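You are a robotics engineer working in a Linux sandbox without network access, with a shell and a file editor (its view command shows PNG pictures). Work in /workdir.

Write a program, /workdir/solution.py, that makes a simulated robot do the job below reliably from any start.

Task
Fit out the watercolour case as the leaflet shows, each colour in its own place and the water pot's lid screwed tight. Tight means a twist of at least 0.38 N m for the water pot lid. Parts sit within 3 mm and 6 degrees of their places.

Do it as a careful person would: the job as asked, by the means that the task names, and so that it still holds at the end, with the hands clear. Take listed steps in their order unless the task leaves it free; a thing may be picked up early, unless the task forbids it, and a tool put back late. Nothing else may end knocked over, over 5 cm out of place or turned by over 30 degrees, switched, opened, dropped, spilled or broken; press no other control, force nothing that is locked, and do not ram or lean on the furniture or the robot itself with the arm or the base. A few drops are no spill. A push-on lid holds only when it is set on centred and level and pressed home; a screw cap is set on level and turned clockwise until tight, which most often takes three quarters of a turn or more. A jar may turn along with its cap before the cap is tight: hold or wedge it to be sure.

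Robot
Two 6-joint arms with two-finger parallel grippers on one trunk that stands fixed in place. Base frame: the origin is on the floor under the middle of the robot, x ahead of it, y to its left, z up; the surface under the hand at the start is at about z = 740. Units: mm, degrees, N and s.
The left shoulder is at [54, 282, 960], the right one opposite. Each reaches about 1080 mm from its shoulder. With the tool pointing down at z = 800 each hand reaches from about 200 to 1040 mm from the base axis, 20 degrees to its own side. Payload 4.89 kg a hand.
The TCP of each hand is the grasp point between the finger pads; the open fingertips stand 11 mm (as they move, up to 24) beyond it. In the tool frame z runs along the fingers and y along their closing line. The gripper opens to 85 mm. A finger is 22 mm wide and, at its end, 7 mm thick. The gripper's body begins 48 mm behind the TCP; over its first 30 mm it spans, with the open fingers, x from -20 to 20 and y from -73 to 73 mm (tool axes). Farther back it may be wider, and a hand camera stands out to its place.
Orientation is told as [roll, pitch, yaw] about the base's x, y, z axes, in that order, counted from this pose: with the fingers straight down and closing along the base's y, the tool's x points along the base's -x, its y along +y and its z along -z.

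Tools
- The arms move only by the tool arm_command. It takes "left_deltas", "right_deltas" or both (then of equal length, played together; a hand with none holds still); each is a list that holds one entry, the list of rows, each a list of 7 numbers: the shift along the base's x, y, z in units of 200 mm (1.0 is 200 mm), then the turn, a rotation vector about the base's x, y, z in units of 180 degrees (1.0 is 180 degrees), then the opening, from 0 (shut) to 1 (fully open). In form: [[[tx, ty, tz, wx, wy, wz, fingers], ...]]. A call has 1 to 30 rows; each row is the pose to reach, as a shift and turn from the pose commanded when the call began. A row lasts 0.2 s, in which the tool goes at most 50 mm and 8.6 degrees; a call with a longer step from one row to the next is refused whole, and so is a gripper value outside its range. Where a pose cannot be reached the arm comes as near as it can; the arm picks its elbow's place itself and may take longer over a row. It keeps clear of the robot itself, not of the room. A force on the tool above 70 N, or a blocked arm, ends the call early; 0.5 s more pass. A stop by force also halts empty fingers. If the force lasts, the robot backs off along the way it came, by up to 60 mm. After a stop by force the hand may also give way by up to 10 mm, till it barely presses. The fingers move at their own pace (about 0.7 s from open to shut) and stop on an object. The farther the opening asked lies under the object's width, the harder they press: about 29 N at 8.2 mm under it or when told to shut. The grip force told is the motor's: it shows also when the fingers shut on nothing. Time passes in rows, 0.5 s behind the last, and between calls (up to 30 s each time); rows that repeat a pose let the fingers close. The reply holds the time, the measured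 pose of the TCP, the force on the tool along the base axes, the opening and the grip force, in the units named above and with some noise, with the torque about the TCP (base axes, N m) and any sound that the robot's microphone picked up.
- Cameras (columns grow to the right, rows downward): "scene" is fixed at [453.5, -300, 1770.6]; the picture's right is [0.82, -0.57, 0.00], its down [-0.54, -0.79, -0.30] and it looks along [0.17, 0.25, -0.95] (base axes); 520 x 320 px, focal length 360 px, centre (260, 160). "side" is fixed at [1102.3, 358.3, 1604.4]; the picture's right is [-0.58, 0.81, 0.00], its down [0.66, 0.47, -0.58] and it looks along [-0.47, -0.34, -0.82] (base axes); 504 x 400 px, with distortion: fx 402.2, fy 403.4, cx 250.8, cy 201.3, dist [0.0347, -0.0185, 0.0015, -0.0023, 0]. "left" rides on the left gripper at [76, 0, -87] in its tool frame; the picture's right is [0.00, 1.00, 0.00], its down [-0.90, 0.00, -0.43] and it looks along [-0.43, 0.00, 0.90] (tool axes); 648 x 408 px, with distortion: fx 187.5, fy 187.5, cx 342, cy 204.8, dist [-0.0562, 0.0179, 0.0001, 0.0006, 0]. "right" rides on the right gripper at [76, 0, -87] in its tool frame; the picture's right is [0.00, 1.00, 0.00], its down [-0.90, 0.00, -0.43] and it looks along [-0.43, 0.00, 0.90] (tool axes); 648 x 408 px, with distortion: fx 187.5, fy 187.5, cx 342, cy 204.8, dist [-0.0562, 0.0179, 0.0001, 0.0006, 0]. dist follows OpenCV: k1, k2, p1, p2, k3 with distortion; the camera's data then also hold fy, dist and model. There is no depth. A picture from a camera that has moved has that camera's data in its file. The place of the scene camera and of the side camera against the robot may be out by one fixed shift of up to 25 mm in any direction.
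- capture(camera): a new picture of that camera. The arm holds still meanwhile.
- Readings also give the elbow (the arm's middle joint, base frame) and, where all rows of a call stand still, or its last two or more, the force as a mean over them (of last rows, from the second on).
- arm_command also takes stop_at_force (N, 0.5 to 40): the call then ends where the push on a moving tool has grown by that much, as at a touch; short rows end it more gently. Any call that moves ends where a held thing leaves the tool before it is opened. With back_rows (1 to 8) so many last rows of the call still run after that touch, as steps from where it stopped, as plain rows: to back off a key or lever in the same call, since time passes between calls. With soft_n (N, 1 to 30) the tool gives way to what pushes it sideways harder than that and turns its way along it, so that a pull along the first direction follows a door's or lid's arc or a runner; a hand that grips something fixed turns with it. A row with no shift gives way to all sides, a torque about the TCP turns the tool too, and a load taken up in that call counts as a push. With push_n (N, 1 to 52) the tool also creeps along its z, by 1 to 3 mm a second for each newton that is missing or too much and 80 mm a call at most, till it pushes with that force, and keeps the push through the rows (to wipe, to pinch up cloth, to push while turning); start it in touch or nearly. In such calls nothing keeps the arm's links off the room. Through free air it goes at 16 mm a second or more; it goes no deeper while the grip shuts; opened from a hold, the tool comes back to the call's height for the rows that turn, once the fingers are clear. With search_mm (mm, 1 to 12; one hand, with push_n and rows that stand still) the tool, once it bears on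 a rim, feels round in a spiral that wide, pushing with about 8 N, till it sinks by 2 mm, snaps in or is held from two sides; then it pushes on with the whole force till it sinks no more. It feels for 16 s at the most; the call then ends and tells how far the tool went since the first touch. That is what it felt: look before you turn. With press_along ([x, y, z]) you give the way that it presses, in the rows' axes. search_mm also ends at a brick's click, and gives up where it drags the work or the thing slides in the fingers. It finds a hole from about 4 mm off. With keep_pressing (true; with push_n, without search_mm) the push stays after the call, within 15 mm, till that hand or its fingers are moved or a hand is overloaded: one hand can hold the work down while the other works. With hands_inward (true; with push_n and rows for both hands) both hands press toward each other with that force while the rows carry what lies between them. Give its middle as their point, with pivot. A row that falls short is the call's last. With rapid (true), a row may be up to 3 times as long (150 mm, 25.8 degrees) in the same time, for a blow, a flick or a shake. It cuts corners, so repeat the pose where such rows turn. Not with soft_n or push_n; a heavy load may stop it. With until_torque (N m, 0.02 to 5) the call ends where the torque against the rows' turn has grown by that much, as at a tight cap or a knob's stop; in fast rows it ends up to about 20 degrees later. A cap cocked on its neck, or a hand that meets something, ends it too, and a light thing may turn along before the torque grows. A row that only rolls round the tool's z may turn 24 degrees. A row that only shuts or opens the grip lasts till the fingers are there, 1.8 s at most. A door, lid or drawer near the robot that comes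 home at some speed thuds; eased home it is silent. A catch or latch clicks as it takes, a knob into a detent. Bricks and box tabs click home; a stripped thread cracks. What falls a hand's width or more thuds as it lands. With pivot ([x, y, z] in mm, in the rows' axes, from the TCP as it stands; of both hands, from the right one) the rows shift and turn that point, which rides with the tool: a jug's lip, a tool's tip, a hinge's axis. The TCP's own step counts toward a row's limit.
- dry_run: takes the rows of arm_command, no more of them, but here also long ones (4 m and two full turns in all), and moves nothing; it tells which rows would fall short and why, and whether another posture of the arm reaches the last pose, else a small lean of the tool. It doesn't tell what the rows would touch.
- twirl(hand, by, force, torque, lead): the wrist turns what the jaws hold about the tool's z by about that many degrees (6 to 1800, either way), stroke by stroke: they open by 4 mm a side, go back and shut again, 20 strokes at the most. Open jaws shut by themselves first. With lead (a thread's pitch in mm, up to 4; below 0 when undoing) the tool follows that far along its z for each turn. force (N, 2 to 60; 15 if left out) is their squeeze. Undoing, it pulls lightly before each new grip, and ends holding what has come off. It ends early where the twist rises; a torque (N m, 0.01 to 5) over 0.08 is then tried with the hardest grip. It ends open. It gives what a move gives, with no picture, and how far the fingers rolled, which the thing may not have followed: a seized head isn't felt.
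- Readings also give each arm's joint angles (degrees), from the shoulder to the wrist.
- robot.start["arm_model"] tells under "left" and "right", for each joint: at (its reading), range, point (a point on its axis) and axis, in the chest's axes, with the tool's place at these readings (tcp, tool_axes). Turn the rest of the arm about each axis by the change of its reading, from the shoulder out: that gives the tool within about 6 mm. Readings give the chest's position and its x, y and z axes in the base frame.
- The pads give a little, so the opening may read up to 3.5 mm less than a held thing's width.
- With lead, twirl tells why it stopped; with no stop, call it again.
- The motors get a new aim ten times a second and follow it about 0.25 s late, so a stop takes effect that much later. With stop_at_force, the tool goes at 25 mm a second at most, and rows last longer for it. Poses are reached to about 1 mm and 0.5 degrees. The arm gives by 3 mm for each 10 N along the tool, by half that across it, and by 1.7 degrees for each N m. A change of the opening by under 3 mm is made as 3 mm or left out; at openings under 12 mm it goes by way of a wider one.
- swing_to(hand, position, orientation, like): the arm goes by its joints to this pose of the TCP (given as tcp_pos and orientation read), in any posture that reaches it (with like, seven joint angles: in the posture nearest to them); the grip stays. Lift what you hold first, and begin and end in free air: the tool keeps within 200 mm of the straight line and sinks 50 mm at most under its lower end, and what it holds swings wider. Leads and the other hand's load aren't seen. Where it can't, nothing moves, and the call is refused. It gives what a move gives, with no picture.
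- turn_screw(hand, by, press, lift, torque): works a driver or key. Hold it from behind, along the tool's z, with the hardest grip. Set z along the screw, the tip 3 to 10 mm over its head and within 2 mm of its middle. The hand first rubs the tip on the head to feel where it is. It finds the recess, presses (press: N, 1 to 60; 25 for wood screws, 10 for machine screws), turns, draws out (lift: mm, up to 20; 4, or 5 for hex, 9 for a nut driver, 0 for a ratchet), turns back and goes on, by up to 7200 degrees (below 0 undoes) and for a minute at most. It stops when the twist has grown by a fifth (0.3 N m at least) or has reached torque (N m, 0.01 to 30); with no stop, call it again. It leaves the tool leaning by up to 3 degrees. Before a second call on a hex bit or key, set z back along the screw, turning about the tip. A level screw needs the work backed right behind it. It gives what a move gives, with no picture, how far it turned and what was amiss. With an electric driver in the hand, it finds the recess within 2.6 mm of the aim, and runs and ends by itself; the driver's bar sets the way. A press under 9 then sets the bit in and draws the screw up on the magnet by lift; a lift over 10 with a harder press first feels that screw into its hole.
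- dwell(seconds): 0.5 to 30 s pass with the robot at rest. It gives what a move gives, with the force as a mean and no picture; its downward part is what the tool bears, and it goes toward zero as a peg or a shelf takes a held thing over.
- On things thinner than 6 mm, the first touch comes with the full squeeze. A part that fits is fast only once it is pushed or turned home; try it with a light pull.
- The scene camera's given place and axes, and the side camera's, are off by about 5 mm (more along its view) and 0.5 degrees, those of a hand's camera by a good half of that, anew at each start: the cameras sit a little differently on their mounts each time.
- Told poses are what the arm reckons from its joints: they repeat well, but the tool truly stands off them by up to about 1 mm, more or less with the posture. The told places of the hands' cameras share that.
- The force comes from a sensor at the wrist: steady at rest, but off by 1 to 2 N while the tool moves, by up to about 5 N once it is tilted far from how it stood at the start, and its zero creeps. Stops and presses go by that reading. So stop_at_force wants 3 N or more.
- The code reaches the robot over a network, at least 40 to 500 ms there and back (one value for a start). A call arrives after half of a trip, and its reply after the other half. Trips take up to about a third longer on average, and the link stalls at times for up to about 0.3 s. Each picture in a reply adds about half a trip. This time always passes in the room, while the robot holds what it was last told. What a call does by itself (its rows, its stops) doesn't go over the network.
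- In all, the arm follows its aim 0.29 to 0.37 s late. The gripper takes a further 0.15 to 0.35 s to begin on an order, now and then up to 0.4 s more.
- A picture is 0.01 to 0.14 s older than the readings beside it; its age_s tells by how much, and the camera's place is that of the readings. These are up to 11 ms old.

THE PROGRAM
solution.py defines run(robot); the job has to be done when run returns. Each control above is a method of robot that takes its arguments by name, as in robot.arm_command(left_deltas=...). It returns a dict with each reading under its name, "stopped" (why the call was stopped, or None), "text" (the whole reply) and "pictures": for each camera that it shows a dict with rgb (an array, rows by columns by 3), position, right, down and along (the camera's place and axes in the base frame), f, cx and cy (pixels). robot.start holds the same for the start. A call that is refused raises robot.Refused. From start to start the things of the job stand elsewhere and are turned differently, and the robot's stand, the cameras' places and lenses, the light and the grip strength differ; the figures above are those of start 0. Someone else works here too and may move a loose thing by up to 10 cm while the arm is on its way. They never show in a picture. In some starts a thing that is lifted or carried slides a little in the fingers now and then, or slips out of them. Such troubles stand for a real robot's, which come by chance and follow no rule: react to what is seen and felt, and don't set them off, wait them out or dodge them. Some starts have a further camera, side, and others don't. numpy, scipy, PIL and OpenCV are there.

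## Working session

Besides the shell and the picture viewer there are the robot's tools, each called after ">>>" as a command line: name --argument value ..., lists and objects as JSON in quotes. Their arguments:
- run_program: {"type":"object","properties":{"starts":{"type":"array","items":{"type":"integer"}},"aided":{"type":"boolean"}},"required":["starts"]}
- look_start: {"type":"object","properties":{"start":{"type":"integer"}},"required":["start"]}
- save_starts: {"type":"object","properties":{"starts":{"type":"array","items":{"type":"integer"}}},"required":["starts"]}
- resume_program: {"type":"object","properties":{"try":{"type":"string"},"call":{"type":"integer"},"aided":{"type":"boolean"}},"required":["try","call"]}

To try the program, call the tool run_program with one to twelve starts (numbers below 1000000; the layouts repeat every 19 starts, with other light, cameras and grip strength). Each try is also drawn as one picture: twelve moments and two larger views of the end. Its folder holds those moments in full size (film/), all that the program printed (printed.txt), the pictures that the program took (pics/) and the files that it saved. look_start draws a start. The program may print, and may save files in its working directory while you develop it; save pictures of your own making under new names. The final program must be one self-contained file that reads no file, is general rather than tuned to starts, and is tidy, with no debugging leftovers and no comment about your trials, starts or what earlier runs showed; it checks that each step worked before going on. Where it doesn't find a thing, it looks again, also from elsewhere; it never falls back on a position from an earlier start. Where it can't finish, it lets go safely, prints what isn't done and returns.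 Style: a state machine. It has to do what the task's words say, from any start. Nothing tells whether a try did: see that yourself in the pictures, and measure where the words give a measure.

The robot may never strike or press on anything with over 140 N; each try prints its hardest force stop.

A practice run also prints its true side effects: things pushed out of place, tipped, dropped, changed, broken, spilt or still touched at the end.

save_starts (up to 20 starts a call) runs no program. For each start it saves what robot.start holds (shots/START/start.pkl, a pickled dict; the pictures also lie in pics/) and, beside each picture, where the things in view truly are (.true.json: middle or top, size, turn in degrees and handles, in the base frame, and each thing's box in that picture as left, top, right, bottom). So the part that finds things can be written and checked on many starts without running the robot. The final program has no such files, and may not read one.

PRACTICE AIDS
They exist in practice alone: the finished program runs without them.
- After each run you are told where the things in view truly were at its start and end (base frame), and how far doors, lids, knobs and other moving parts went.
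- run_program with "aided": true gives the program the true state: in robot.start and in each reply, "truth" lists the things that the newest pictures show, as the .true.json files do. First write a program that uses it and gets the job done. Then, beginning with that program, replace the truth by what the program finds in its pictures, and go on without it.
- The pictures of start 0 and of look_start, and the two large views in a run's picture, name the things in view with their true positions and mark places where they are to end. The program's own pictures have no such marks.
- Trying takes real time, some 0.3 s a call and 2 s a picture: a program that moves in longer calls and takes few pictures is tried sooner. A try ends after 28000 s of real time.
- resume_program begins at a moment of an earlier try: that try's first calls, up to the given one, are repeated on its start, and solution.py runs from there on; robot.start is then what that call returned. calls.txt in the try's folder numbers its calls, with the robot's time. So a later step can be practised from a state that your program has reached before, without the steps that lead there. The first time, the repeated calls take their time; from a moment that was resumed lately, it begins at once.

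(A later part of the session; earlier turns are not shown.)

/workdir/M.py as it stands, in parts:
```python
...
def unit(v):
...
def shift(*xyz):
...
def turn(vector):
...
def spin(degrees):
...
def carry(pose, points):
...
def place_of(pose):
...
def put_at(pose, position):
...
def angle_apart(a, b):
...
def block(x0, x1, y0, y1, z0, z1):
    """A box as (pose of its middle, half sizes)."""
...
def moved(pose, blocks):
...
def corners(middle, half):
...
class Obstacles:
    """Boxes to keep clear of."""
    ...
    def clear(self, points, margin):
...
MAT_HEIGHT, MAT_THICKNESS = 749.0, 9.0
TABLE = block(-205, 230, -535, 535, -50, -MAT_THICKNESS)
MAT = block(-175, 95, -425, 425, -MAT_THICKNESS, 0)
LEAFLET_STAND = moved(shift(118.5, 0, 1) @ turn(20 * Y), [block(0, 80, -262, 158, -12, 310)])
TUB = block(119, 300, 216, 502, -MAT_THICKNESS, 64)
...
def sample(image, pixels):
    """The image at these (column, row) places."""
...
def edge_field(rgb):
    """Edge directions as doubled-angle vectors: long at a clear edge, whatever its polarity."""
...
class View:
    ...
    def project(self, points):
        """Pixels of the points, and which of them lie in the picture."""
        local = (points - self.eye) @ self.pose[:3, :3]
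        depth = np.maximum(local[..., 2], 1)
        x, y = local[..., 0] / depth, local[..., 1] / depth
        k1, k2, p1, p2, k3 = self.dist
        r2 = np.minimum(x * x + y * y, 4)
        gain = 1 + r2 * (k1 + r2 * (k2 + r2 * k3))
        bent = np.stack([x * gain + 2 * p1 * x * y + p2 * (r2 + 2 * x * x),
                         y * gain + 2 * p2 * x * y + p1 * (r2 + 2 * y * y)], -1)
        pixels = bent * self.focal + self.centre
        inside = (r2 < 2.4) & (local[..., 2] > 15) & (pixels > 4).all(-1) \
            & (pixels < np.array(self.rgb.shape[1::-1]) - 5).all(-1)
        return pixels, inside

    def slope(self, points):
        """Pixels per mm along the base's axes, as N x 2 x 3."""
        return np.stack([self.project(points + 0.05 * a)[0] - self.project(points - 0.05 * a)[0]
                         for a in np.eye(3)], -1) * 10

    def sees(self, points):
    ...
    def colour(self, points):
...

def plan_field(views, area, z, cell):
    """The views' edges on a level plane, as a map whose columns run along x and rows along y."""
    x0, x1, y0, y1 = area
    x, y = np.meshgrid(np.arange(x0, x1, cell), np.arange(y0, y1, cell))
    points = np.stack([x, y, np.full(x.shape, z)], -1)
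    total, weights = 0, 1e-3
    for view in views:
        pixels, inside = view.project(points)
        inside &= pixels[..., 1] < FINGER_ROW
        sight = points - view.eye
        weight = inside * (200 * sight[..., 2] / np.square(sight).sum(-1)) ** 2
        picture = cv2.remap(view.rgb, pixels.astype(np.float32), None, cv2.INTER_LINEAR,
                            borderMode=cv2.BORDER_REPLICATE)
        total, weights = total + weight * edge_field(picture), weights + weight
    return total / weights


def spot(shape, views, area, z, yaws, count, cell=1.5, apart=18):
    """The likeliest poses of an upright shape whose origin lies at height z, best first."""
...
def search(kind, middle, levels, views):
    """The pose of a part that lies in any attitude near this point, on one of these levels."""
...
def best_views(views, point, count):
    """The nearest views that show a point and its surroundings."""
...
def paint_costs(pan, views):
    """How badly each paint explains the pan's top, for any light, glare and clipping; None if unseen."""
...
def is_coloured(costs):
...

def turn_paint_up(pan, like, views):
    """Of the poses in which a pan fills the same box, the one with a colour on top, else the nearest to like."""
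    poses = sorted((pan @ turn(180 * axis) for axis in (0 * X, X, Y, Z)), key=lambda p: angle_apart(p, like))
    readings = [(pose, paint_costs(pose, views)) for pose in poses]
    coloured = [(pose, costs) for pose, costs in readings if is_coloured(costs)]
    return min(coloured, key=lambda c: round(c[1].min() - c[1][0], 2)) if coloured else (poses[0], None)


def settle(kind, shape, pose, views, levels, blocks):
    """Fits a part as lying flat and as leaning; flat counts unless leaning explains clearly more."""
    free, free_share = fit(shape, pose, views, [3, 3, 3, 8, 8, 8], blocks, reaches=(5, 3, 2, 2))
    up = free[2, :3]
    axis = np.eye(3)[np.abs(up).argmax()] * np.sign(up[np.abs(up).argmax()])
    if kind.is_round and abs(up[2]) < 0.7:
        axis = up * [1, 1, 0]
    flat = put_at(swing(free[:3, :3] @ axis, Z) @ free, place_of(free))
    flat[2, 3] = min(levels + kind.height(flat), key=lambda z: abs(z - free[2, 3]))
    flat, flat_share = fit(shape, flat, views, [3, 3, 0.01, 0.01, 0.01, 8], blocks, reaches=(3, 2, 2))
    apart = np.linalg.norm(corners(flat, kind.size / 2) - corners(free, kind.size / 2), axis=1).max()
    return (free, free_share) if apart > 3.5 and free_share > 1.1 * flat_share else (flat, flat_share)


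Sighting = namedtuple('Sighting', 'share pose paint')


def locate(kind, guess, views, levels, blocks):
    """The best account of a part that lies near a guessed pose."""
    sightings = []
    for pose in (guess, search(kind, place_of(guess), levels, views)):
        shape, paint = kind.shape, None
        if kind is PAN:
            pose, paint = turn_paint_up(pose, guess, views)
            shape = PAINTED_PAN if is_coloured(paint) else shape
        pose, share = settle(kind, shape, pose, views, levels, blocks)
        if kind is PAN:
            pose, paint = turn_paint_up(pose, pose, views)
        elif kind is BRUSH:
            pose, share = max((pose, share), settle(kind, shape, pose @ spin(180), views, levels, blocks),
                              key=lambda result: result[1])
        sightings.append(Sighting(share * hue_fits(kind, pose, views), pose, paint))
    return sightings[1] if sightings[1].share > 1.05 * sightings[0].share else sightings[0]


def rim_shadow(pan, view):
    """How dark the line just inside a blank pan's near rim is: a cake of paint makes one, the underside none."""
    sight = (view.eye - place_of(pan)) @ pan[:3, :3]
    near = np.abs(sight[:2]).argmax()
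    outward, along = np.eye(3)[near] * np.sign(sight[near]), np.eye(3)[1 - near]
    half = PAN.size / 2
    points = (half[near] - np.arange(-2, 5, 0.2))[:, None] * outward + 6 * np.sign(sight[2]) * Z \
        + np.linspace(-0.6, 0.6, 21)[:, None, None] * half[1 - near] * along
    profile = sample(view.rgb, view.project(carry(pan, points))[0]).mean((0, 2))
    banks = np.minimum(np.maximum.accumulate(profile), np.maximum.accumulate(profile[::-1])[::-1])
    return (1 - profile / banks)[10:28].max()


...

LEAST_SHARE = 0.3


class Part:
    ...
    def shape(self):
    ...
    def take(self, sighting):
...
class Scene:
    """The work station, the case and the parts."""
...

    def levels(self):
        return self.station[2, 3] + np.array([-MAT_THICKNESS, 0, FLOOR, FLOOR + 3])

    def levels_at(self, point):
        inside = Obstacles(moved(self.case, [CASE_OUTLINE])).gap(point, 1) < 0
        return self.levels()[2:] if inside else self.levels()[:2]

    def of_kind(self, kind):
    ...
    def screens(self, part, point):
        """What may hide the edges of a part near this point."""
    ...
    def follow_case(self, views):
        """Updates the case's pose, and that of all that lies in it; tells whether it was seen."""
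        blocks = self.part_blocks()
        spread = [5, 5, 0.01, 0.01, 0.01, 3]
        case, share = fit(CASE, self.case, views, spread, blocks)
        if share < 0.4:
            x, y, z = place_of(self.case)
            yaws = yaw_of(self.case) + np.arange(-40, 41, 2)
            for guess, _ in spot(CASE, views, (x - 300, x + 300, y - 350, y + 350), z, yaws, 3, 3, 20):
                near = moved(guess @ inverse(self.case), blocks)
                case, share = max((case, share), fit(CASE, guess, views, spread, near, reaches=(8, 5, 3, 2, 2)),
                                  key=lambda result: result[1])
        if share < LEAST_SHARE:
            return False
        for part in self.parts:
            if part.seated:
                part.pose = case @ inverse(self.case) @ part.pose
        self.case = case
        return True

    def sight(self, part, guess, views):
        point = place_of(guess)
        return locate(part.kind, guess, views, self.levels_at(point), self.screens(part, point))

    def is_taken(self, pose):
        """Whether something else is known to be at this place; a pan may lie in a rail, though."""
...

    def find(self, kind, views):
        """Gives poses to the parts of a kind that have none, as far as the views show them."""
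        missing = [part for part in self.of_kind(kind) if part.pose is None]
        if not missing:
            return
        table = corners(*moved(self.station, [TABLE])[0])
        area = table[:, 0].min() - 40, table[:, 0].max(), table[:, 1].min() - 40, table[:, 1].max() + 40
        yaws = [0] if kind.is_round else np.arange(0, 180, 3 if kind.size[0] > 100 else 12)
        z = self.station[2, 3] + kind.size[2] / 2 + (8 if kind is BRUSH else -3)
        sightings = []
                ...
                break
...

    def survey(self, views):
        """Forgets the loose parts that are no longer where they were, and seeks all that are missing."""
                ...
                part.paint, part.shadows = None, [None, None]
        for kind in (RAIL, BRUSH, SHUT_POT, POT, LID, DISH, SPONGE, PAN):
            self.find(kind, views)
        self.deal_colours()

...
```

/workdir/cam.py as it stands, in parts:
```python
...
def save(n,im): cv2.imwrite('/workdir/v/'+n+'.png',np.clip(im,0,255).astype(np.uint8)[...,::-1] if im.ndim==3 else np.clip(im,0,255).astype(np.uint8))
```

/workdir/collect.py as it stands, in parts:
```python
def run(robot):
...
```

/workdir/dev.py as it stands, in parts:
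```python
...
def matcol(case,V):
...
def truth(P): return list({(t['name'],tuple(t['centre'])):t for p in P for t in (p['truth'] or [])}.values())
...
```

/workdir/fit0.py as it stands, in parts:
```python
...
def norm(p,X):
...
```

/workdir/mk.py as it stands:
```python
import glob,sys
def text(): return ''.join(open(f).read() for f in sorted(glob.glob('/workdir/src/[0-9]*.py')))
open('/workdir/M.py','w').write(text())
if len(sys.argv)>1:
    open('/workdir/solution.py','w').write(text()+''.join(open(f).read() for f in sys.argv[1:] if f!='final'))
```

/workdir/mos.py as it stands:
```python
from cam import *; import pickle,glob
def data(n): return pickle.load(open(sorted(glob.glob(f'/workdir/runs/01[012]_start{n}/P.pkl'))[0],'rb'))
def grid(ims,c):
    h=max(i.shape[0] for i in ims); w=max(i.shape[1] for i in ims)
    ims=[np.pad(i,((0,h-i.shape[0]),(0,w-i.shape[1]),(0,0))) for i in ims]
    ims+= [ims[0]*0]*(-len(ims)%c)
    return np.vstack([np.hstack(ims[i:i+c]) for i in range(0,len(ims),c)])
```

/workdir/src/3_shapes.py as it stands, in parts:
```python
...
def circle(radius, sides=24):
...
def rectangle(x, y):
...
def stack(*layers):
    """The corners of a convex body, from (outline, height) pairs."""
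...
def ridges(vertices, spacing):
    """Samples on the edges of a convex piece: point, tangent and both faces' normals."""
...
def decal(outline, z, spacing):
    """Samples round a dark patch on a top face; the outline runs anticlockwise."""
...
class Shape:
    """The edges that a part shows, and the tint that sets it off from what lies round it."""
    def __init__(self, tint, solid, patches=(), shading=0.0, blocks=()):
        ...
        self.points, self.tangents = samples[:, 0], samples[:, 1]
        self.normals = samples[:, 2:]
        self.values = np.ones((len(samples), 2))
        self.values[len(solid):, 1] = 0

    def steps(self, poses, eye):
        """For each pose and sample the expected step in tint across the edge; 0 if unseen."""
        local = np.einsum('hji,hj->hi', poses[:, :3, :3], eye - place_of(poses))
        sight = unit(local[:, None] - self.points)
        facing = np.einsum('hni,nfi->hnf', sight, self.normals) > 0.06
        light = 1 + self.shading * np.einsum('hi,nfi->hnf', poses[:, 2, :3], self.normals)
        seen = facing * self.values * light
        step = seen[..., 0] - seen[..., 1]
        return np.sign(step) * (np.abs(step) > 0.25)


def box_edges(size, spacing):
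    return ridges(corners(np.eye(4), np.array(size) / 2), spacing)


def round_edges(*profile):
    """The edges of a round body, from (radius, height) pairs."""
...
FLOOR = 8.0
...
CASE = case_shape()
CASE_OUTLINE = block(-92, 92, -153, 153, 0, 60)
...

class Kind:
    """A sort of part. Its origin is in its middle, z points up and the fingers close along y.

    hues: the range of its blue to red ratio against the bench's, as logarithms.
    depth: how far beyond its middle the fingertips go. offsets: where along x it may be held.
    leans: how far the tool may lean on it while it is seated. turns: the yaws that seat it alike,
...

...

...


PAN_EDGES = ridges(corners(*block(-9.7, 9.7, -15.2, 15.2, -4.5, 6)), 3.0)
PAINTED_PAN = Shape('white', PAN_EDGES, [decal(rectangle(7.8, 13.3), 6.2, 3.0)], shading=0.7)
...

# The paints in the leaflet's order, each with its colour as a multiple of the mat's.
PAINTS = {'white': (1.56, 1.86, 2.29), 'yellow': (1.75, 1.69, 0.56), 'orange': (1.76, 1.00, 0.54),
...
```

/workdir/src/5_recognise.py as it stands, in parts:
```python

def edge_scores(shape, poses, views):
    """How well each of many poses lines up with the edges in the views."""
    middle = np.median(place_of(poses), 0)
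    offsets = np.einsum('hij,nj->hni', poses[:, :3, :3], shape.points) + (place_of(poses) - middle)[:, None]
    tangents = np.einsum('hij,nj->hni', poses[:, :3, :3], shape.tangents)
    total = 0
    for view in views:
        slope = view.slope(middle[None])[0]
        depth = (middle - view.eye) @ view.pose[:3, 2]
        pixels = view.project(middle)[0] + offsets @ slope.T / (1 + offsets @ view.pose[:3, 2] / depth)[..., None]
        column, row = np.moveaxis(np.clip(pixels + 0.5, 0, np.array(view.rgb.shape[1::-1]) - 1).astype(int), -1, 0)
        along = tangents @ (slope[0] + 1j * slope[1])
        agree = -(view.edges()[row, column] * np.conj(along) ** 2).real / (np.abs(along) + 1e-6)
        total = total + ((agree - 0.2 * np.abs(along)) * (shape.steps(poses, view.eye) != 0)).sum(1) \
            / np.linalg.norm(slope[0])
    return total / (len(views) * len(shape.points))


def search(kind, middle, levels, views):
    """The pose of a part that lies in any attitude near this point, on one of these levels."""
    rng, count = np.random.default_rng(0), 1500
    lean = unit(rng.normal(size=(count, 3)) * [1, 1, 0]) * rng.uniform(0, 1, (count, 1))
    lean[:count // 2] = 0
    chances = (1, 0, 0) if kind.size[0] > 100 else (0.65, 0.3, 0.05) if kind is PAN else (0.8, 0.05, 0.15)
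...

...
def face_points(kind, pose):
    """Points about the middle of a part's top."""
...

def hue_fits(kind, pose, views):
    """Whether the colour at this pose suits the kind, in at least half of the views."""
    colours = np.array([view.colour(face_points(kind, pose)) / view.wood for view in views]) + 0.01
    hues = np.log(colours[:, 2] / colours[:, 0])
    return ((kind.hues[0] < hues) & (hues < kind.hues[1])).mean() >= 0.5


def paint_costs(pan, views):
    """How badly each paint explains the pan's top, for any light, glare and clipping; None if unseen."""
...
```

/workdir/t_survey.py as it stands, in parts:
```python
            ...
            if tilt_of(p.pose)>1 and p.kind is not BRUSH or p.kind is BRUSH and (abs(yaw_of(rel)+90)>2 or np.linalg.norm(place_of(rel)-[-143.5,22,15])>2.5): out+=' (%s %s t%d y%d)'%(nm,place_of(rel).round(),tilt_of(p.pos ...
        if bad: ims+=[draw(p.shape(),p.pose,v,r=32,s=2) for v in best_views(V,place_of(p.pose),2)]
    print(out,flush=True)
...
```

View /workdir/v/a.png

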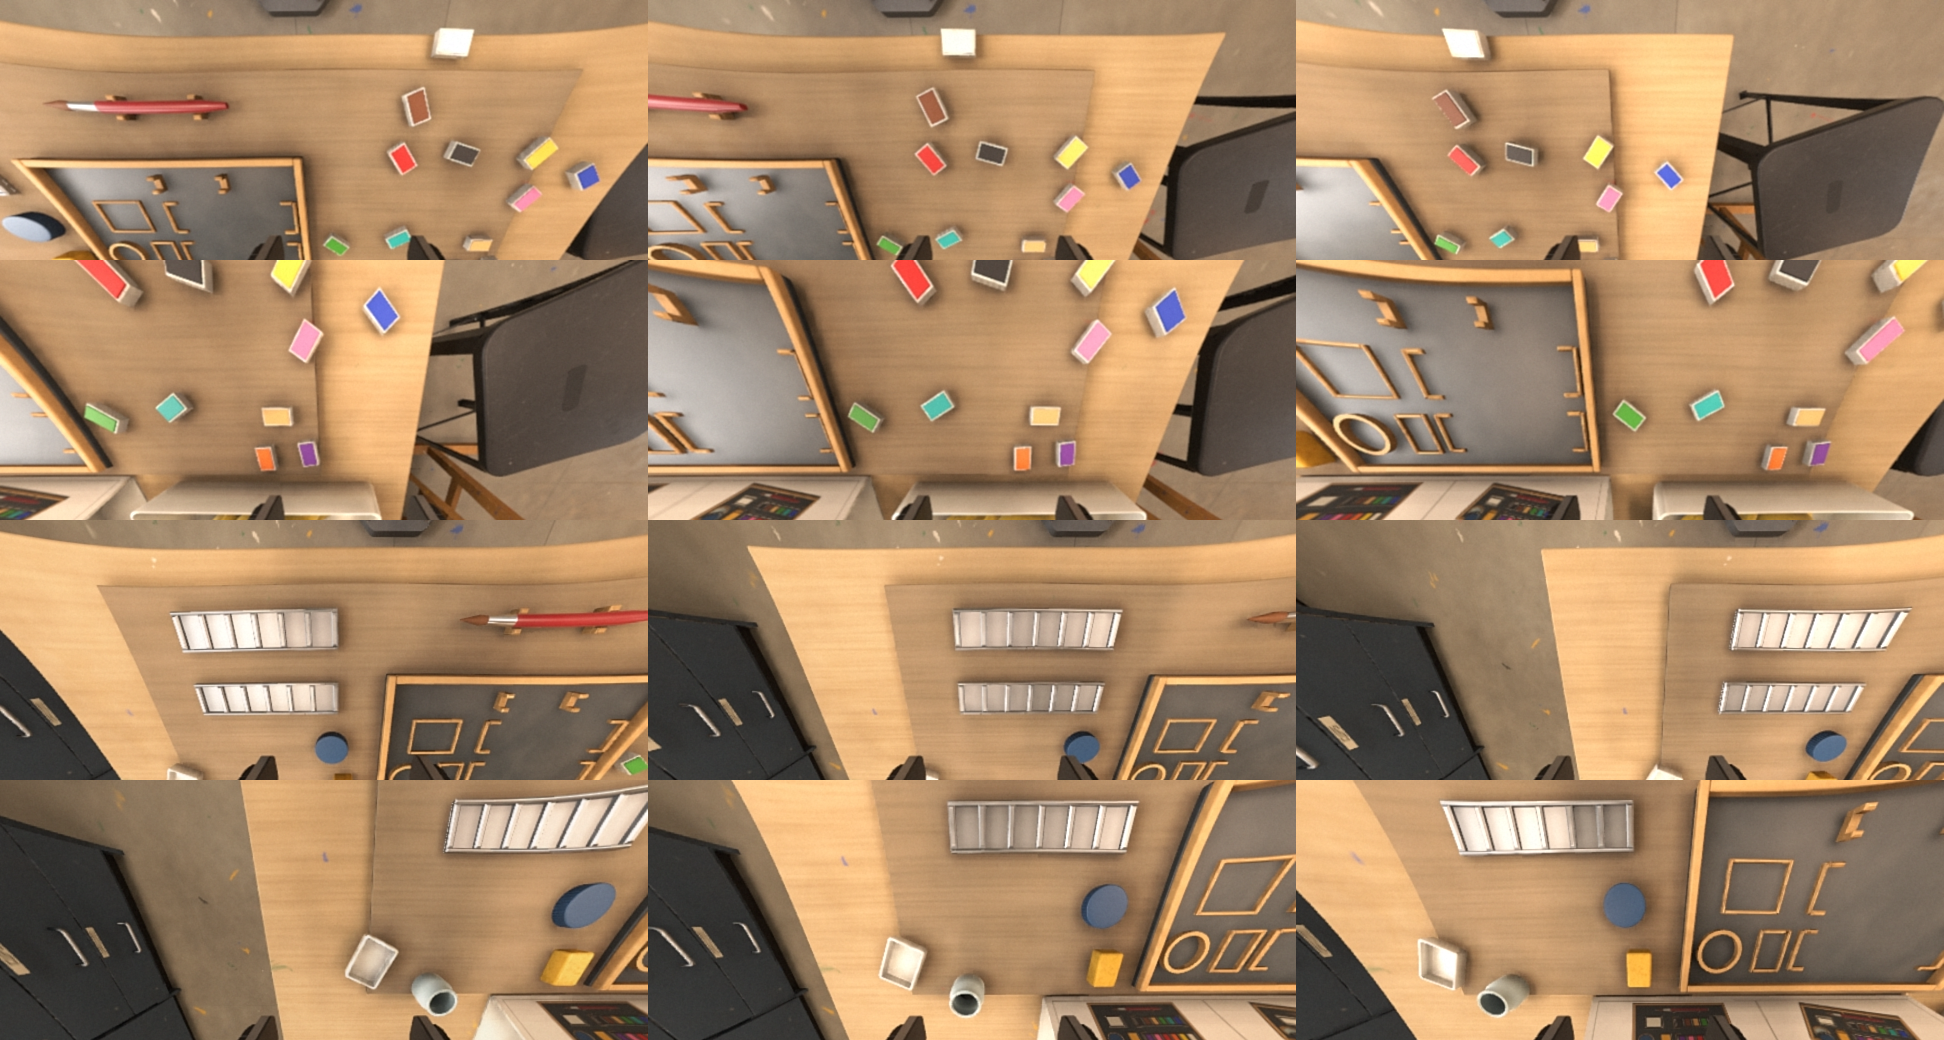

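```bash
cd /workdir && export OMP_NUM_THREADS=1 && python - <<'E'
import re
def sub(f,a,b):
    s=open(f).read(); assert s.count(a)==1,(f,a,s.count(a)); open(f,'w').write(s.replace(a,b))
f='src/3_shapes.py'
sub(f,'''    def steps(self, poses, eye):
        """For each pose and sample the expected step in tint across the edge; 0 if unseen."""
        local = np.einsum('hji,hj->hi', poses[:, :3, :3], eye - place_of(poses))
        sight = unit(local[:, None] - self.points)
        facing = np.einsum('hni,nfi->hnf', sight, self.normals) > 0.06
        light = 1 + self.shading * np.einsum('hi,nfi->hnf', poses[:, 2, :3], self.normals)
        seen = facing * self.values * light
        step = seen[..., 0] - seen[..., 1]
        return np.sign(step) * (np.abs(step) > 0.25)
''','''    def steps(self, poses, eye, every=1):
        """For each pose and sample the expected step in tint across the edge; 0 if unseen."""
        local = np.einsum('hji,hj->hi', poses[:, :3, :3], eye - place_of(poses))
        grazing = 0.06 * np.linalg.norm(local, axis=1, keepdims=True)
        seen = []
        for normals, values in zip(self.normals[:, ::every], self.values[:, ::every]):
            facing = local @ normals.T - (self.points[::every] * normals).sum(1) > grazing
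            seen.append(facing * values * (1 + self.shading * poses[:, 2, :3] @ normals.T))
        step = seen[0] - seen[1]
        return np.sign(step) * (np.abs(step) > 0.25)
''')
sub(f,'''        self.normals = samples[:, 2:]
        self.values = np.ones((len(samples), 2))
        self.values[len(solid):, 1] = 0
''','''        self.normals = samples[:, 2:].swapaxes(0, 1)
        self.values = np.ones((2, len(samples)))
        self.values[1, len(solid):] = 0
''')
sub(f,'''def box_edges(size, spacing):
    return ridges(corners(np.eye(4), np.array(size) / 2), spacing)
''','''def box_edges(*profile):
    """The edges of a box-like body, from (half length, half width, height) triples."""
    return ridges(stack(*((rectangle(x, y), z) for x, y, z in profile)), 3.0)
''')
s=open(f).read(); a=s.index('PAN_EDGES ='); b=s.index('# The paints in')
s=s[:a]+'''PAN_EDGES = box_edges((9.7, 15.2, -4.5), (9.7, 15.2, 6))
PAINTED_PAN = Shape('white', PAN_EDGES, [decal(rectangle(7.8, 13.3), 6.2, 3.0)], shading=0.7)
POT_EDGES = round_edges((19.3, -19), (19.3, 4), (16.3, 21))
HANDLE_EDGES = ridges(stack((circle(3, 12), -62), (circle(5, 12), -35), (circle(5, 12), 62))[:, [2, 0, 1]], 4.0)
ANY_HEADING = (0, 30, -30, 60, -60, 90, -90)

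RAIL = Kind((161, 37, 8), Shape('cool', box_edges((81, 17.5, -1.2), (79.5, 17.5, 5))), NEUTRAL, 2.0,
            offsets=(0, 20, -20, 40, -40, 55, -55))
PAN = Kind((19, 30, 14), Shape('white', PAN_EDGES, shading=0.7), ANY_HUE, 0.5, leans=5)
SPONGE = Kind((40, 26, 20), Shape('yellow', box_edges((19, 11.5, -10), (18.5, 13.7, 8.3))), YELLOW, 3.0, squeeze=7)
DISH = Kind((52, 40, 15), Shape('cool', box_edges((25, 17.5, -8.5), (25, 20, 7.5))), NEUTRAL, 1.5, offsets=(0, 10, -10))
POT = Kind((38.6, 38.6, 42), Shape('cool', POT_EDGES, [decal(circle(13.3), 21, 4.0)]), NEUTRAL, 7.0,
           turns=ANY_HEADING, is_round=True)
LID = Kind((40.6, 40.6, 13), Shape('cool', round_edges((19.8, -6.5), (20.3, 6))), BLUE, 3.5,
           leans=0, turns=(90, 70), is_round=True)
SHUT_POT = Kind((40.6, 40.6, 48), Shape('cool', round_edges((19.3, -22), (20.3, 11), (20.3, 23.5))), BLUE, -15.0,
                leans=0, turns=ANY_HEADING, is_round=True)
BRUSH = Kind((124, 10, 10), Shape('red', HANDLE_EDGES), RED, 4.0, offsets=(12, 0, 24), turns=(0,),
             body=block(-62, 112, -5, 5, -5, 5))

'''+s[b:]
s=s.replace('''class Kind:
''','''# Hues: ranges of green and of blue to red, as logarithms and against the mat's.
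ANY_HUE, NEUTRAL, BLUE = ((-9, 9), (-9, 9)), ((-0.05, 0.5), (0.1, 0.9)), ((0.2, 9), (0.55, 9))
YELLOW, RED = ((-0.3, 0.3), (-9, -0.2)), ((-9, -0.35), (-9, 0.1))


class Kind:
''').replace('''    hues: the range of its blue to red ratio against the bench's, as logarithms.
''','')
open(f,'w').write(s)
f='src/5_recognise.py'
s=open(f).read(); a=s.index('def edge_scores'); b=s.index('def search')
s=s[:a]+'''def edge_scores(shape, poses, views):
    """How well each of many poses lines up with the edges in the views."""
    every = max(1, len(shape.points) // 56)
    middle = np.median(place_of(poses), 0)
    points = np.vstack([shape.points[::every].T, np.ones(len(shape.points[::every]))])
    relative = poses[:, :3] - shift(middle)[:3] * [0, 0, 0, 1]
    total = 0
    for view in views:
        slope = view.slope(middle[None])[0]
        plane = slope[0] + 1j * slope[1]
        nearness = view.pose[:3, 2] / ((middle - view.eye) @ view.pose[:3, 2])
        pixels = view.project(middle)[0] @ [1, 1j] + plane @ relative @ points / (1 + nearness @ relative @ points)
        rows, columns = view.rgb.shape[:2]
        edges = view.edges()[np.clip(pixels.imag + 0.5, 0, rows - 1).astype(int),
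                             np.clip(pixels.real + 0.5, 0, columns - 1).astype(int)]
        along = plane @ poses[:, :3, :3] @ shape.tangents[::every].T
        length = np.abs(along) + 1e-6
        agree = -(edges * np.conj(along) ** 2).real / length - 0.2 * length
        total = total + (agree * (shape.steps(poses, view.eye, every) != 0)).sum(1) / np.linalg.norm(slope[0])
    return total


'''+s[b:]
a=s.index('def hue_fits'); b=s.index('def paint_costs')
s=s[:a]+'''def hue_fits(kind, pose, views):
    """Whether the colour at this pose suits the kind, in a third of the views at least."""
    colours = np.array([view.colour(face_points(kind, pose)) / view.wood for view in views]) + 0.01
    hues, (low, high) = np.log(colours[:, 1:] / colours[:, :1]), np.transpose(kind.hues)
    return ((low < hues) & (hues < high)).all(1).mean() > 0.3


'''+s[b:]
open(f,'w').write(s)
E
python - <<'E'
import subprocess,os
os.environ['OMP_NUM_THREADS']='1'
print(subprocess.run('python -m cProfile -s tottime t_survey.py "NS[:3]" | head -30',shell=True,capture_output=True,text=True,cwd='/workdir').stdout)
E
```

```text
1 16s: [orange pan e718.3 tilt 14/90] [teal pan e2.2 tilt 0/180 blank] (sponge [ 111. -350.    7.] t18 y-27) [dish e340.8 tilt 2/0]
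14 15s: [front rail e2.7 tilt 0/0] [white pan e176.5 tilt 11/0 blank] [red pan e777.6 tilt 14/180 blank] [pink pan e2.6 tilt 1/0] [green pan e75.4 tilt 0/0 blank] [dish e315.1 tilt 7/0] (brush [-144.   23.   12.] t1 y-89)
17 15s: [front rail e4.1 tilt 0/0] [yellow pan e3.1 tilt 1/0] (brush [-145.   23.   12.] t1 y-89)
         12646443 function calls (12604772 primitive calls) in 47.438 seconds

   Ordered by: internal time

   ncalls  tottime  percall  cumtime  percall filename:lineno(function)
   153560    7.697    0.000   11.032    0.000 M.py:434(project)
     1002    6.346    0.006    6.346    0.006 {filter2D}
   787111    5.541    0.000    5.541    0.000 {method 'reduce' of 'numpy.ufunc' objects}
     1185    4.698    0.004    9.560    0.008 M.py:627(edge_scores)
    17247    2.742    0.000    3.231    0.000 M.py:241(steps)
    12796    1.850    0.000   11.895    0.001 M.py:488(match_edges)
      528    1.293    0.002    2.500    0.005 M.py:404(edge_field)
       21    1.078    0.051   10.006    0.476 M.py:584(plan_field)
    37552    1.010    0.000    1.010    0.000 {built-in method scipy.ndimage._nd_image.geometric_transform}
    37004    0.911    0.000    2.417    0.000 M.py:140(hidden)
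   179059    0.805    0.000    0.925    0.000 shape_base.py:380(stack)
      237    0.746    0.003   10.403    0.044 M.py:649(search)
      462    0.581    0.001    0.581    0.001 {remap}
     1584    0.550    0.000    0.576    0.000 _function_base_impl.py:994(gradient)
      750    0.496    0.001    0.496    0.001 {GaussianBlur}
    17220    0.454    0.000    0.454    0.000 {method 'argmax' of 'numpy.ndarray' objects}
   123676    0.419    0.000    0.788    0.000 _linalg.py:2623(norm)
     1536    0.401    0.000    1.395    0.001 M.py:691(paint_costs)
    27495    0.379    0.000    0.751    0.000 M.py:127(gap)
    83920    0.373    0.000    0.373    0.000 {method 'astype' of 'numpy.ndarray' objects}
    17226    0.371    0.000    4.444    0.000 M.py:449(slope)
   385165    0.358    0.000    0.358    0.000 {built-in method numpy.array}
```

View /workdir/v/a.png

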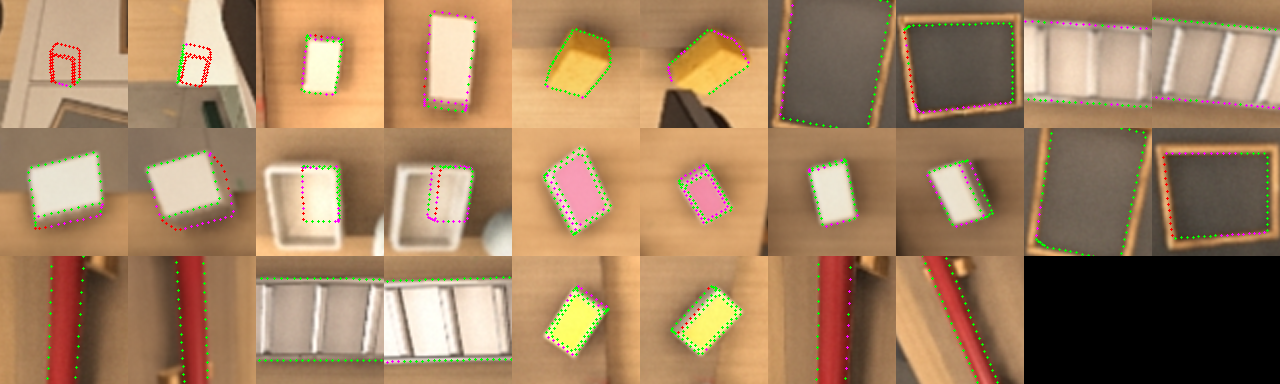

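```bash
cd /workdir && export OMP_NUM_THREADS=1 && cat > sub.py <<'E'
def sub(f,a,b):
    f='/workdir/src/'+[x for x in __import__('os').listdir('/workdir/src') if x.startswith(str(f)) and x.endswith('.py')][0]
    s=open(f).read(); assert s.count(a)==1,(f,a[:60],s.count(a)); open(f,'w').write(s.replace(a,b))
def between(f,a,b,new):
    f='/workdir/src/'+[x for x in __import__('os').listdir('/workdir/src') if x.startswith(str(f)) and x.endswith('.py')][0]
    s=open(f).read(); assert s.count(a)==1,(f,a,s.count(a)); i=s.index(a); j=s.index(b,i) if b else len(s); open(f,'w').write(s[:i]+new+s[j:])
E
python - <<'E'
from sub import *
sub(3,"LEAFLET_STAND = moved(shift(118.5, 0, 1) @ turn(20 * Y), [block(0, 80, -262, 158, -12, 310)])",
"LEAFLET_STAND = moved(shift(118.5, 0, 1) @ turn(20 * Y), [block(0, 80, -262, 158, -12, 310)]) \\\n    + [block(130, 300, -262, 158, -MAT_THICKNESS, 30)]")
sub(4,'''        return pixels, inside

    def slope(self, points):
        """Pixels per mm along the base's axes, as N x 2 x 3."""
        return np.stack([self.project(points + 0.05 * a)[0] - self.project(points - 0.05 * a)[0]
                         for a in np.eye(3)], -1) * 10
''','''        return pixels, inside

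    def slope(self, points):
        """Pixels per mm along the base's axes, as N x 2 x 3."""
        pixels = self.project(points[:, None] + 0.05 * np.eye(4, 3))[0]
        return (pixels[:, :3] - pixels[:, 3:]).swapaxes(1, 2) / 0.05
''')
sub(4,'''        inside = (r2 < 2.4) & (local[..., 2] > 15) & (pixels > 4).all(-1) \\
            & (pixels < np.array(self.rgb.shape[1::-1]) - 5).all(-1)
''','''        (rows, columns, _), column, row = self.rgb.shape, pixels[..., 0], pixels[..., 1]
        inside = (r2 < 2.4) & (depth > 15) & (column > 4) & (row > 4) & (column < columns - 5) & (row < rows - 5)
''')
E
cat > t_stat.py <<'E'
from dev import *
import M,sys
cal=pickle.load(open('cal.pkl','rb')); out={}
for n in eval(sys.argv[1]):
    P=data(n)['P']; T=truth(P); V=[]
    for h in('left','right'):
        case,m=cal[n,h]; W=[view(p,m) for p in P if p['hand']==h and p['tag'] in('survey','cal')]; w=matcol(case,W[:5])
        for v in W: v.wood=w
        V+=W
    S=Scene(put_at(case,[*case[:2,3],749.3])); L=[]
    for kind,nm,cnt in((RAIL,'rail',5),(BRUSH,'brush',3),(POT,'pot',5),(LID,'lid',4),(DISH,'dish',6),(SPONGE,'sponge',8),(PAN,'pan',24)):
        table = corners(*moved(S.station, [TABLE])[0])
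        area = table[:, 0].min() - 40, table[:, 0].max(), table[:, 1].min() - 40, table[:, 1].max() + 40
        yaws = [0] if kind.is_round else np.arange(0, 180, 3 if kind.size[0] > 100 else 12)
        z = S.station[2, 3] + kind.size[2] / 2 + (8 if kind is BRUSH else -3); k=0
        for rank,(g,sc) in enumerate(spot(kind.shape, V, area, z, yaws, 150, 1.5 if kind in (PAN, BRUSH) else 2)):
            near=[] if S.is_taken(g) or S.levels_at(place_of(g))[0]>750 or (kind is PAN and g[1,3]<case[1,3]) else best_views(V,place_of(g),4)
            if len(near)>1:
                L.append((nm,rank,sc,g)); k+=1
            if k>=cnt: break
    out[n]=L
    ims=[]
    for nm,rank,sc,g in L:
        v=best_views(V,place_of(g),1)[0]; c=v.project(place_of(g))[0].astype(int); im=np.pad(v.rgb,((32,32),(32,32),(0,0)))[c[1]:c[1]+64,c[0]:c[0]+64].astype(np.uint8).copy()
        cv2.putText(im,'%s%d %d'%(nm[:2],rank,sc*100),(0,8),0,.3,(0,255,0)); ims.append(im)
    out[n]=grid(ims,28)
save('a',np.vstack(list(out.values())))
E
time python t_stat.py "NS[:8]"
```

```text
real	0m43.629s
user	0m43.592s
sys	0m1.692s
```

View /workdir/v/a.png

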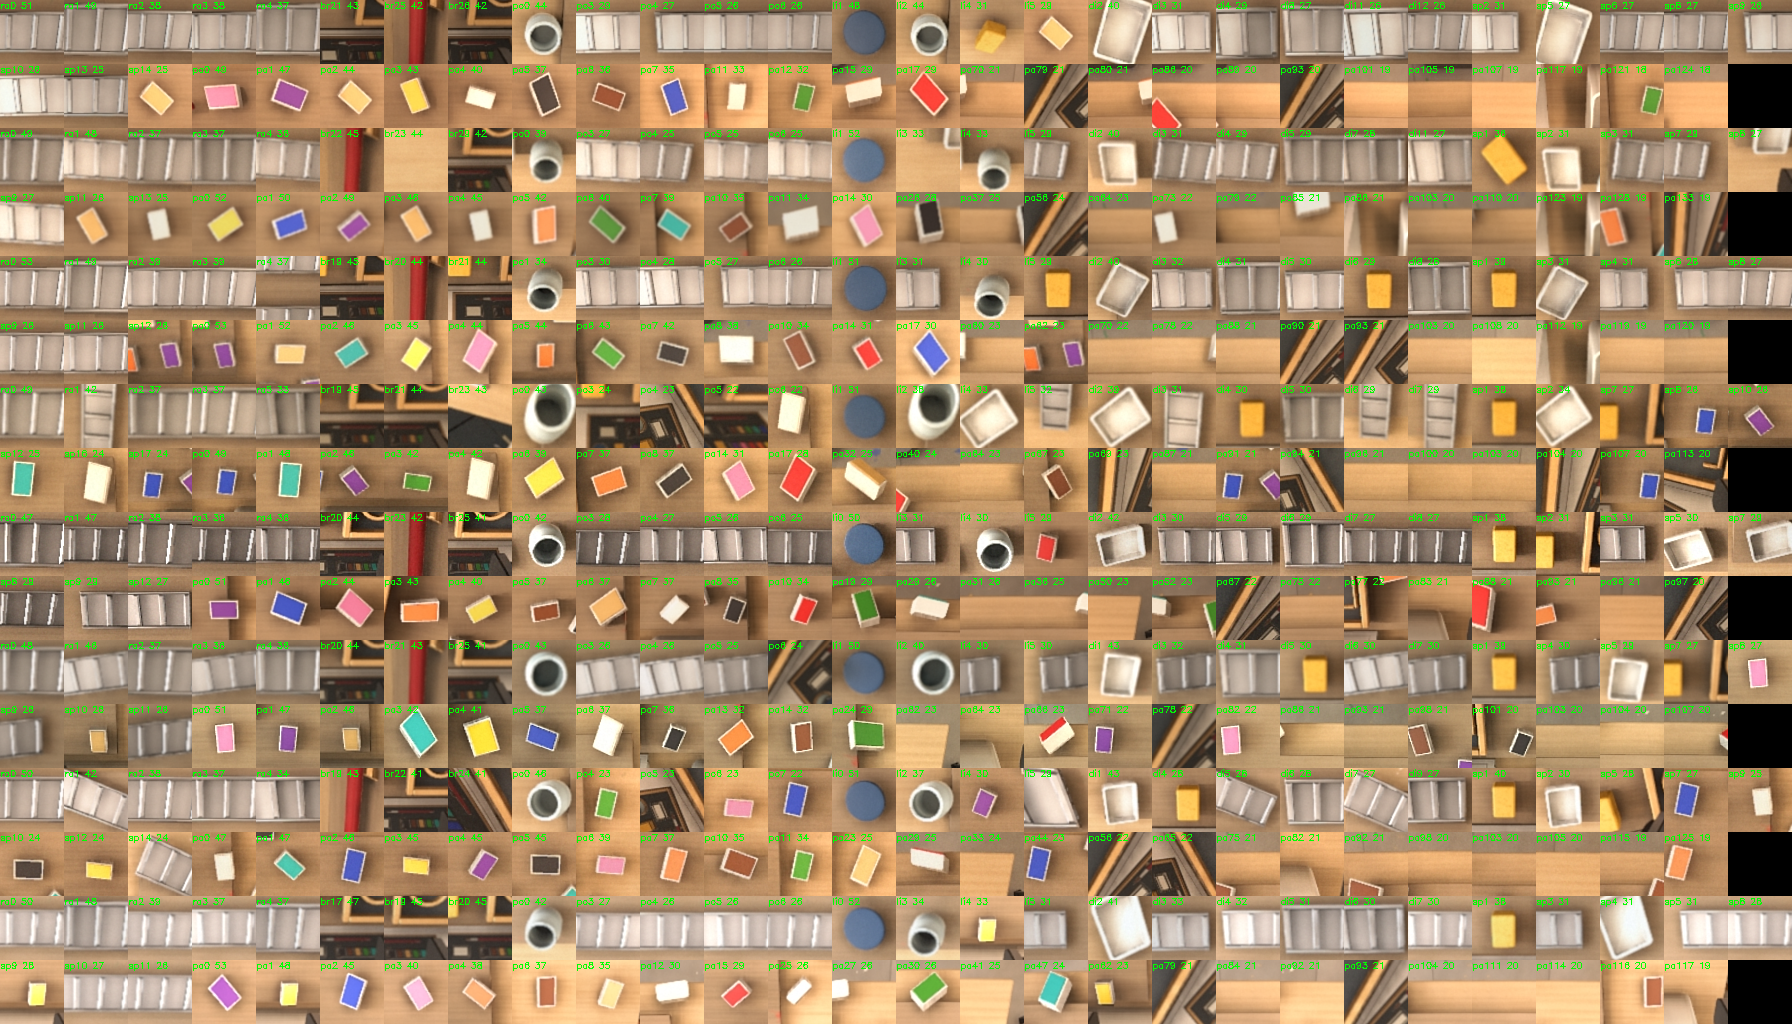

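```bash
cd /workdir && export OMP_NUM_THREADS=1 && python - <<'E'
from sub import *
between(4,'def plan_field','', '''def has_hue(colours, wood, hues):
    """Which colours differ from wood and lie in these ranges."""
    logs = np.log((colours + 3) / wood)
    green, blue = logs[..., 1] - logs[..., 0], logs[..., 2] - logs[..., 0]
    fits = np.hypot(green, blue) > 0.2
    for value, (low, high) in zip((green, blue, logs[..., 2]), hues):
        fits &= (low < value) & (value < high)
    return fits


def plan_maps(views, area, z, cell, hues):
    """The views' edges on a level plane, and where they show these hues; columns run along x, rows along y."""
    x0, x1, y0, y1 = area
    x, y = np.meshgrid(np.arange(x0, x1, cell), np.arange(y0, y1, cell))
    points = np.stack([x, y, np.full(x.shape, z)], -1)
    edges, patches, weights = 0, np.zeros(x.shape), 1e-3
    for view in views:
        pixels, inside = view.project(points)
        inside &= pixels[..., 1] < FINGER_ROW
        sight = points - view.eye
        weight = inside * (200 * sight[..., 2] / np.einsum('ijk,ijk->ij', sight, sight)) ** 2
        picture = cv2.remap(view.rgb, pixels.astype(np.float32), None, cv2.INTER_LINEAR,
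                            borderMode=cv2.BORDER_REPLICATE)
        edges, weights = edges + weight * edge_field(picture), weights + weight
        if hues:
            patches += weight * has_hue(picture, view.wood, hues)
    return edges / weights, patches / weights


def spot(shape, views, area, z, yaws, cell, hues=None):
    """Yields poses of an upright shape whose origin lies at height z, the likeliest first."""
    step = shape.steps(np.eye(4)[None], Z * 1e5)[0]
    upper = (step != 0) & (shape.points[:, 2] > shape.points[step != 0, 2].max() - 11)
    points, tangents = shape.points[upper], shape.tangents[upper]
    field, patches = plan_maps(views, area, z + points[:, 2].mean(), cell, hues)
    parts = [cv2.GaussianBlur(part.astype(np.float32), (0, 0), 1.0) for part in (field.real, field.imag)]
    radius = int(np.linalg.norm(points[:, :2], axis=1).max() / cell) + 1
    scores = []
    for yaw in yaws:
        column, row = np.round(carry(spin(yaw), points)[:, :2] / cell).astype(int).T + radius
        kernel = np.zeros((2 * radius + 1,) * 2, np.complex64)
        np.add.at(kernel, (row, column), -(carry(spin(yaw), tangents) @ [1, 1j, 0]) ** 2 / len(points))
        scores.append(sum(cv2.filter2D(part, -1, k.copy(), borderType=cv2.BORDER_CONSTANT)
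                          for part, k in zip(parts, (kernel.real, kernel.imag))))
    girth = np.abs(points[:, :2]).max(0).min()
    best, which = np.max(scores, 0) + 0.4 * cv2.GaussianBlur(patches, (0, 0), 0.7 * girth / cell), np.argmax(scores, 0)
    while best.max() > 0:
        row, column = np.unravel_index(best.argmax(), best.shape)
        yield shift(area[0] + column * cell, area[2] + row * cell, z) @ spin(yaws[which[row, column]])
        cv2.circle(best, (int(column), int(row)), int(20 / cell), -1.0, -1)
''')
between(3,'# Hues: ranges','class Kind','''# Hues: ranges of green to red, of blue to red and of blue itself, as logarithms and against the mat's.
ANY = (-9, 9)
ANY_HUE, GREY, WHITE = (ANY, ANY, ANY), ((-0.05, 0.5), (0.1, 0.9), ANY), ((-0.05, 0.5), (0.1, 0.9), (0.15, 9))
BLUE, YELLOW, RED = ((0.2, 9), (0.55, 9), ANY), ((-0.3, 0.3), (-9, -0.2), ANY), ((-9, -0.35), (-9, 0.1), ANY)


''')
s=open('src/3_shapes.py').read().replace('NEUTRAL, 1.5','WHITE, 1.5').replace('NEUTRAL','GREY'); open('src/3_shapes.py','w').write(s)
between(5,'def hue_fits','def paint_costs','''def hue_fits(kind, pose, views):
    """Whether the colour at this pose suits the kind, in a good part of what the views show."""
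    half = kind.size * [0.3, 0.3, 0.4]
    points = carry(pose, stack((rectangle(*half[:2]), half[2]), (rectangle(*half[:2]), 0)))
    return np.mean([has_hue(sample(v.rgb, v.project(points)[0]), v.wood, kind.hues) for v in views]) > 0.35


''')
sub(6,"for guess, _ in spot(CASE, views, (x - 300, x + 300, y - 350, y + 350), z, yaws, 3, 3, 20):","for guess in itertools.islice(spot(CASE, views, (x - 300, x + 300, y - 350, y + 350), z, yaws, 3), 3):")
between(6,'    def find(self','    def survey','''    def find(self, kind, views, in_case):
        """Gives poses to the parts of a kind that have none, as far as the views show them in or beside the case."""
        missing = [part for part in self.of_kind(kind) if part.pose is None]
        if not missing:
            return
        ground = corners(*(moved(self.case, [CASE_OUTLINE]) if in_case else moved(self.station, [TABLE]))[0])
        area = np.ravel([(axis.min() - 20, axis.max() + 20) for axis in ground.T[:2]])
        yaws = [0] if kind.is_round else np.arange(0, 180, 4 if kind.size[0] > 100 else 12)
        z = self.station[2, 3] + kind.size[2] / 2 + (8 if kind is BRUSH or in_case else -3)
        sightings = []
        for guess in itertools.islice(spot(kind.shape, views, area, z, yaws, 1.5 if kind is PAN else 2, kind.hues), 200):
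            if self.is_in_case(guess) == in_case and not self.is_taken(guess):
                near = best_views(views, place_of(guess), 4)
                if len(near) > 1 and hue_fits(kind, guess, near):
                    sightings.append(self.sight(missing[0], guess, near))
                    if sightings[-1].share > SURE_SHARE and not self.is_taken(sightings[-1].pose):
                        missing.pop(0).take(sightings.pop())
            if not missing or len(sightings) > 5 + len(missing):
                break
        for sighting in sorted(sightings, key=lambda s: -s.share):
            if missing and sighting.share > LEAST_SHARE and not self.is_taken(sighting.pose):
                missing.pop(0).take(sighting)

''')
sub(6,'''        for kind in (RAIL, BRUSH, SHUT_POT, POT, LID, DISH, SPONGE, PAN):
            self.find(kind, views)
''','''        for in_case, kind in itertools.product((False, True), (RAIL, BRUSH, SHUT_POT, POT, LID, DISH, SPONGE, PAN)):
            self.find(kind, views, in_case)
''')
sub(6,'''    def levels_at(self, point):
        inside = Obstacles(moved(self.case, [CASE_OUTLINE])).gap(point, 1) < 0
        return self.levels()[2:] if inside else self.levels()[:2]
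''','''    def is_in_case(self, pose):
        return not Obstacles(moved(self.case, [CASE_OUTLINE])).clear(place_of(pose), 1)

    def levels_at(self, pose):
        """The heights of what a part may lie on there."""
        return self.station[2, 3] + np.array([FLOOR, FLOOR + 3] if self.is_in_case(pose) else [-MAT_THICKNESS, 0])
''')
between(6,'    def levels(self)','    def is_in_case','')
sub(6,'''        point = place_of(guess)
        return locate(part.kind, guess, views, self.levels_at(point), self.screens(part, point))''','''        return locate(part.kind, guess, views, self.levels_at(guess), self.screens(part, place_of(guess)))''')
sub(6,'LEAST_SHARE = 0.3\n','')
sub(5,'''Sighting = namedtuple('Sighting', 'share pose paint')
''','''Sighting = namedtuple('Sighting', 'share pose paint')
LEAST_SHARE, SURE_SHARE = 0.3, 0.6
''')
between(5,'def locate','def rim_shadow','''def examine(kind, pose, views, levels, blocks):
    """Fits a part from a pose that is nearly right."""
    shape, paint = kind.shape, None
    if kind is PAN:
        pose, paint = turn_paint_up(pose, views)
        shape = PAINTED_PAN if is_coloured(paint) else shape
    pose, share = settle(kind, shape, pose, views, levels, blocks)
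    if kind is PAN:
        pose, paint = turn_paint_up(pose, views)
    elif kind is BRUSH:
        pose, share = max((pose, share), settle(kind, shape, pose @ spin(180), views, levels, blocks),
                          key=lambda result: result[1])
    return Sighting(share * hue_fits(kind, pose, views), pose, paint)


def locate(kind, guess, views, levels, blocks):
    """The best account of a part that lies near a guessed pose."""
    first = examine(kind, guess, views, levels, blocks)
    if first.share > SURE_SHARE + 0.1:
        return first
    found = search(kind, place_of(guess), levels, views)
    second = examine(kind, min(same_box(found), key=lambda p: angle_apart(p, guess)), views, levels, blocks)
    return second if second.share > 1.05 * first.share else first


''')
between(5,'def turn_paint_up','def settle','''def same_box(pose):
    """The poses in which a part fills the same box."""
    return [pose @ turn(180 * axis) for axis in (0 * X, X, Y, Z)]


def turn_paint_up(pan, views):
    """The pan's pose, turned over if its other face shows a colour, and how well each paint suits it."""
    readings = [(pose, paint_costs(pose, views)) for pose in (pan, pan @ turn(180 * Y))]
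    coloured = [(pose, costs) for pose, costs in readings if is_coloured(costs)]
    return min(coloured, key=lambda c: c[1].min() - c[1][0]) if coloured else (pan, None)


''')
E
sed -i "s/if bad: ims+=/out+='' if 1 else ''\n        if bad: ims+=/" t_survey.py; time python t_survey.py "NS[:8]"
```

```text
1 6s: [orange pan e732.2 tilt 41/90 blank] [teal pan e2.2 tilt 0/180 blank] [beige pan e295.7 tilt 90/0] (sponge [ 110. -349.    7.] t20 y-27)
14 8s: [front rail e29.5 tilt 21/0] [white pan e575.4 tilt 41/0 blank] [red pan e1.0 tilt 10/180 blank] [pink pan e2.6 tilt 1/0] [beige pan e131.6 tilt 0/0 blank] (brush [-144.   23.   12.] t1 y-89)
17 6s: [back rail e3.3 tilt 2/0] [yellow pan e3.1 tilt 2/0] [beige pan e688.2 tilt 35/0 blank] (brush [-150.   24.    5.] t0 y-89)
3 6s: [beige pan e777.9 tilt 0/56]
19 6s: (sponge [  69. -198.    8.] t4 y1) [dish e3.0 tilt 0/0]
21 6s: [red pan e774.3 tilt 81/56 blank] [dish e3.0 tilt 0/0]
23 7s: [white pan e323.1 tilt 90/0 blank] [red pan e203.0 tilt 0/90] [beige pan e60.1 tilt 0/0 blank] [black pan e401.6 tilt 15/0] [dish e2.5 tilt 0/0] (water pot [   6. -451.   15.] t15 y0)
24 6s: [back rail e3.1 tilt 5/0] [white pan e107.5 tilt 89/90 blank] [beige pan e231.7 tilt 89/0 blank] [black pan e731.3 tilt 76/90 blank] (brush [-144.   23.   13.] t2 y-89)
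real	0m52.472s
user	0m52.990s
sys	0m0.993s
```

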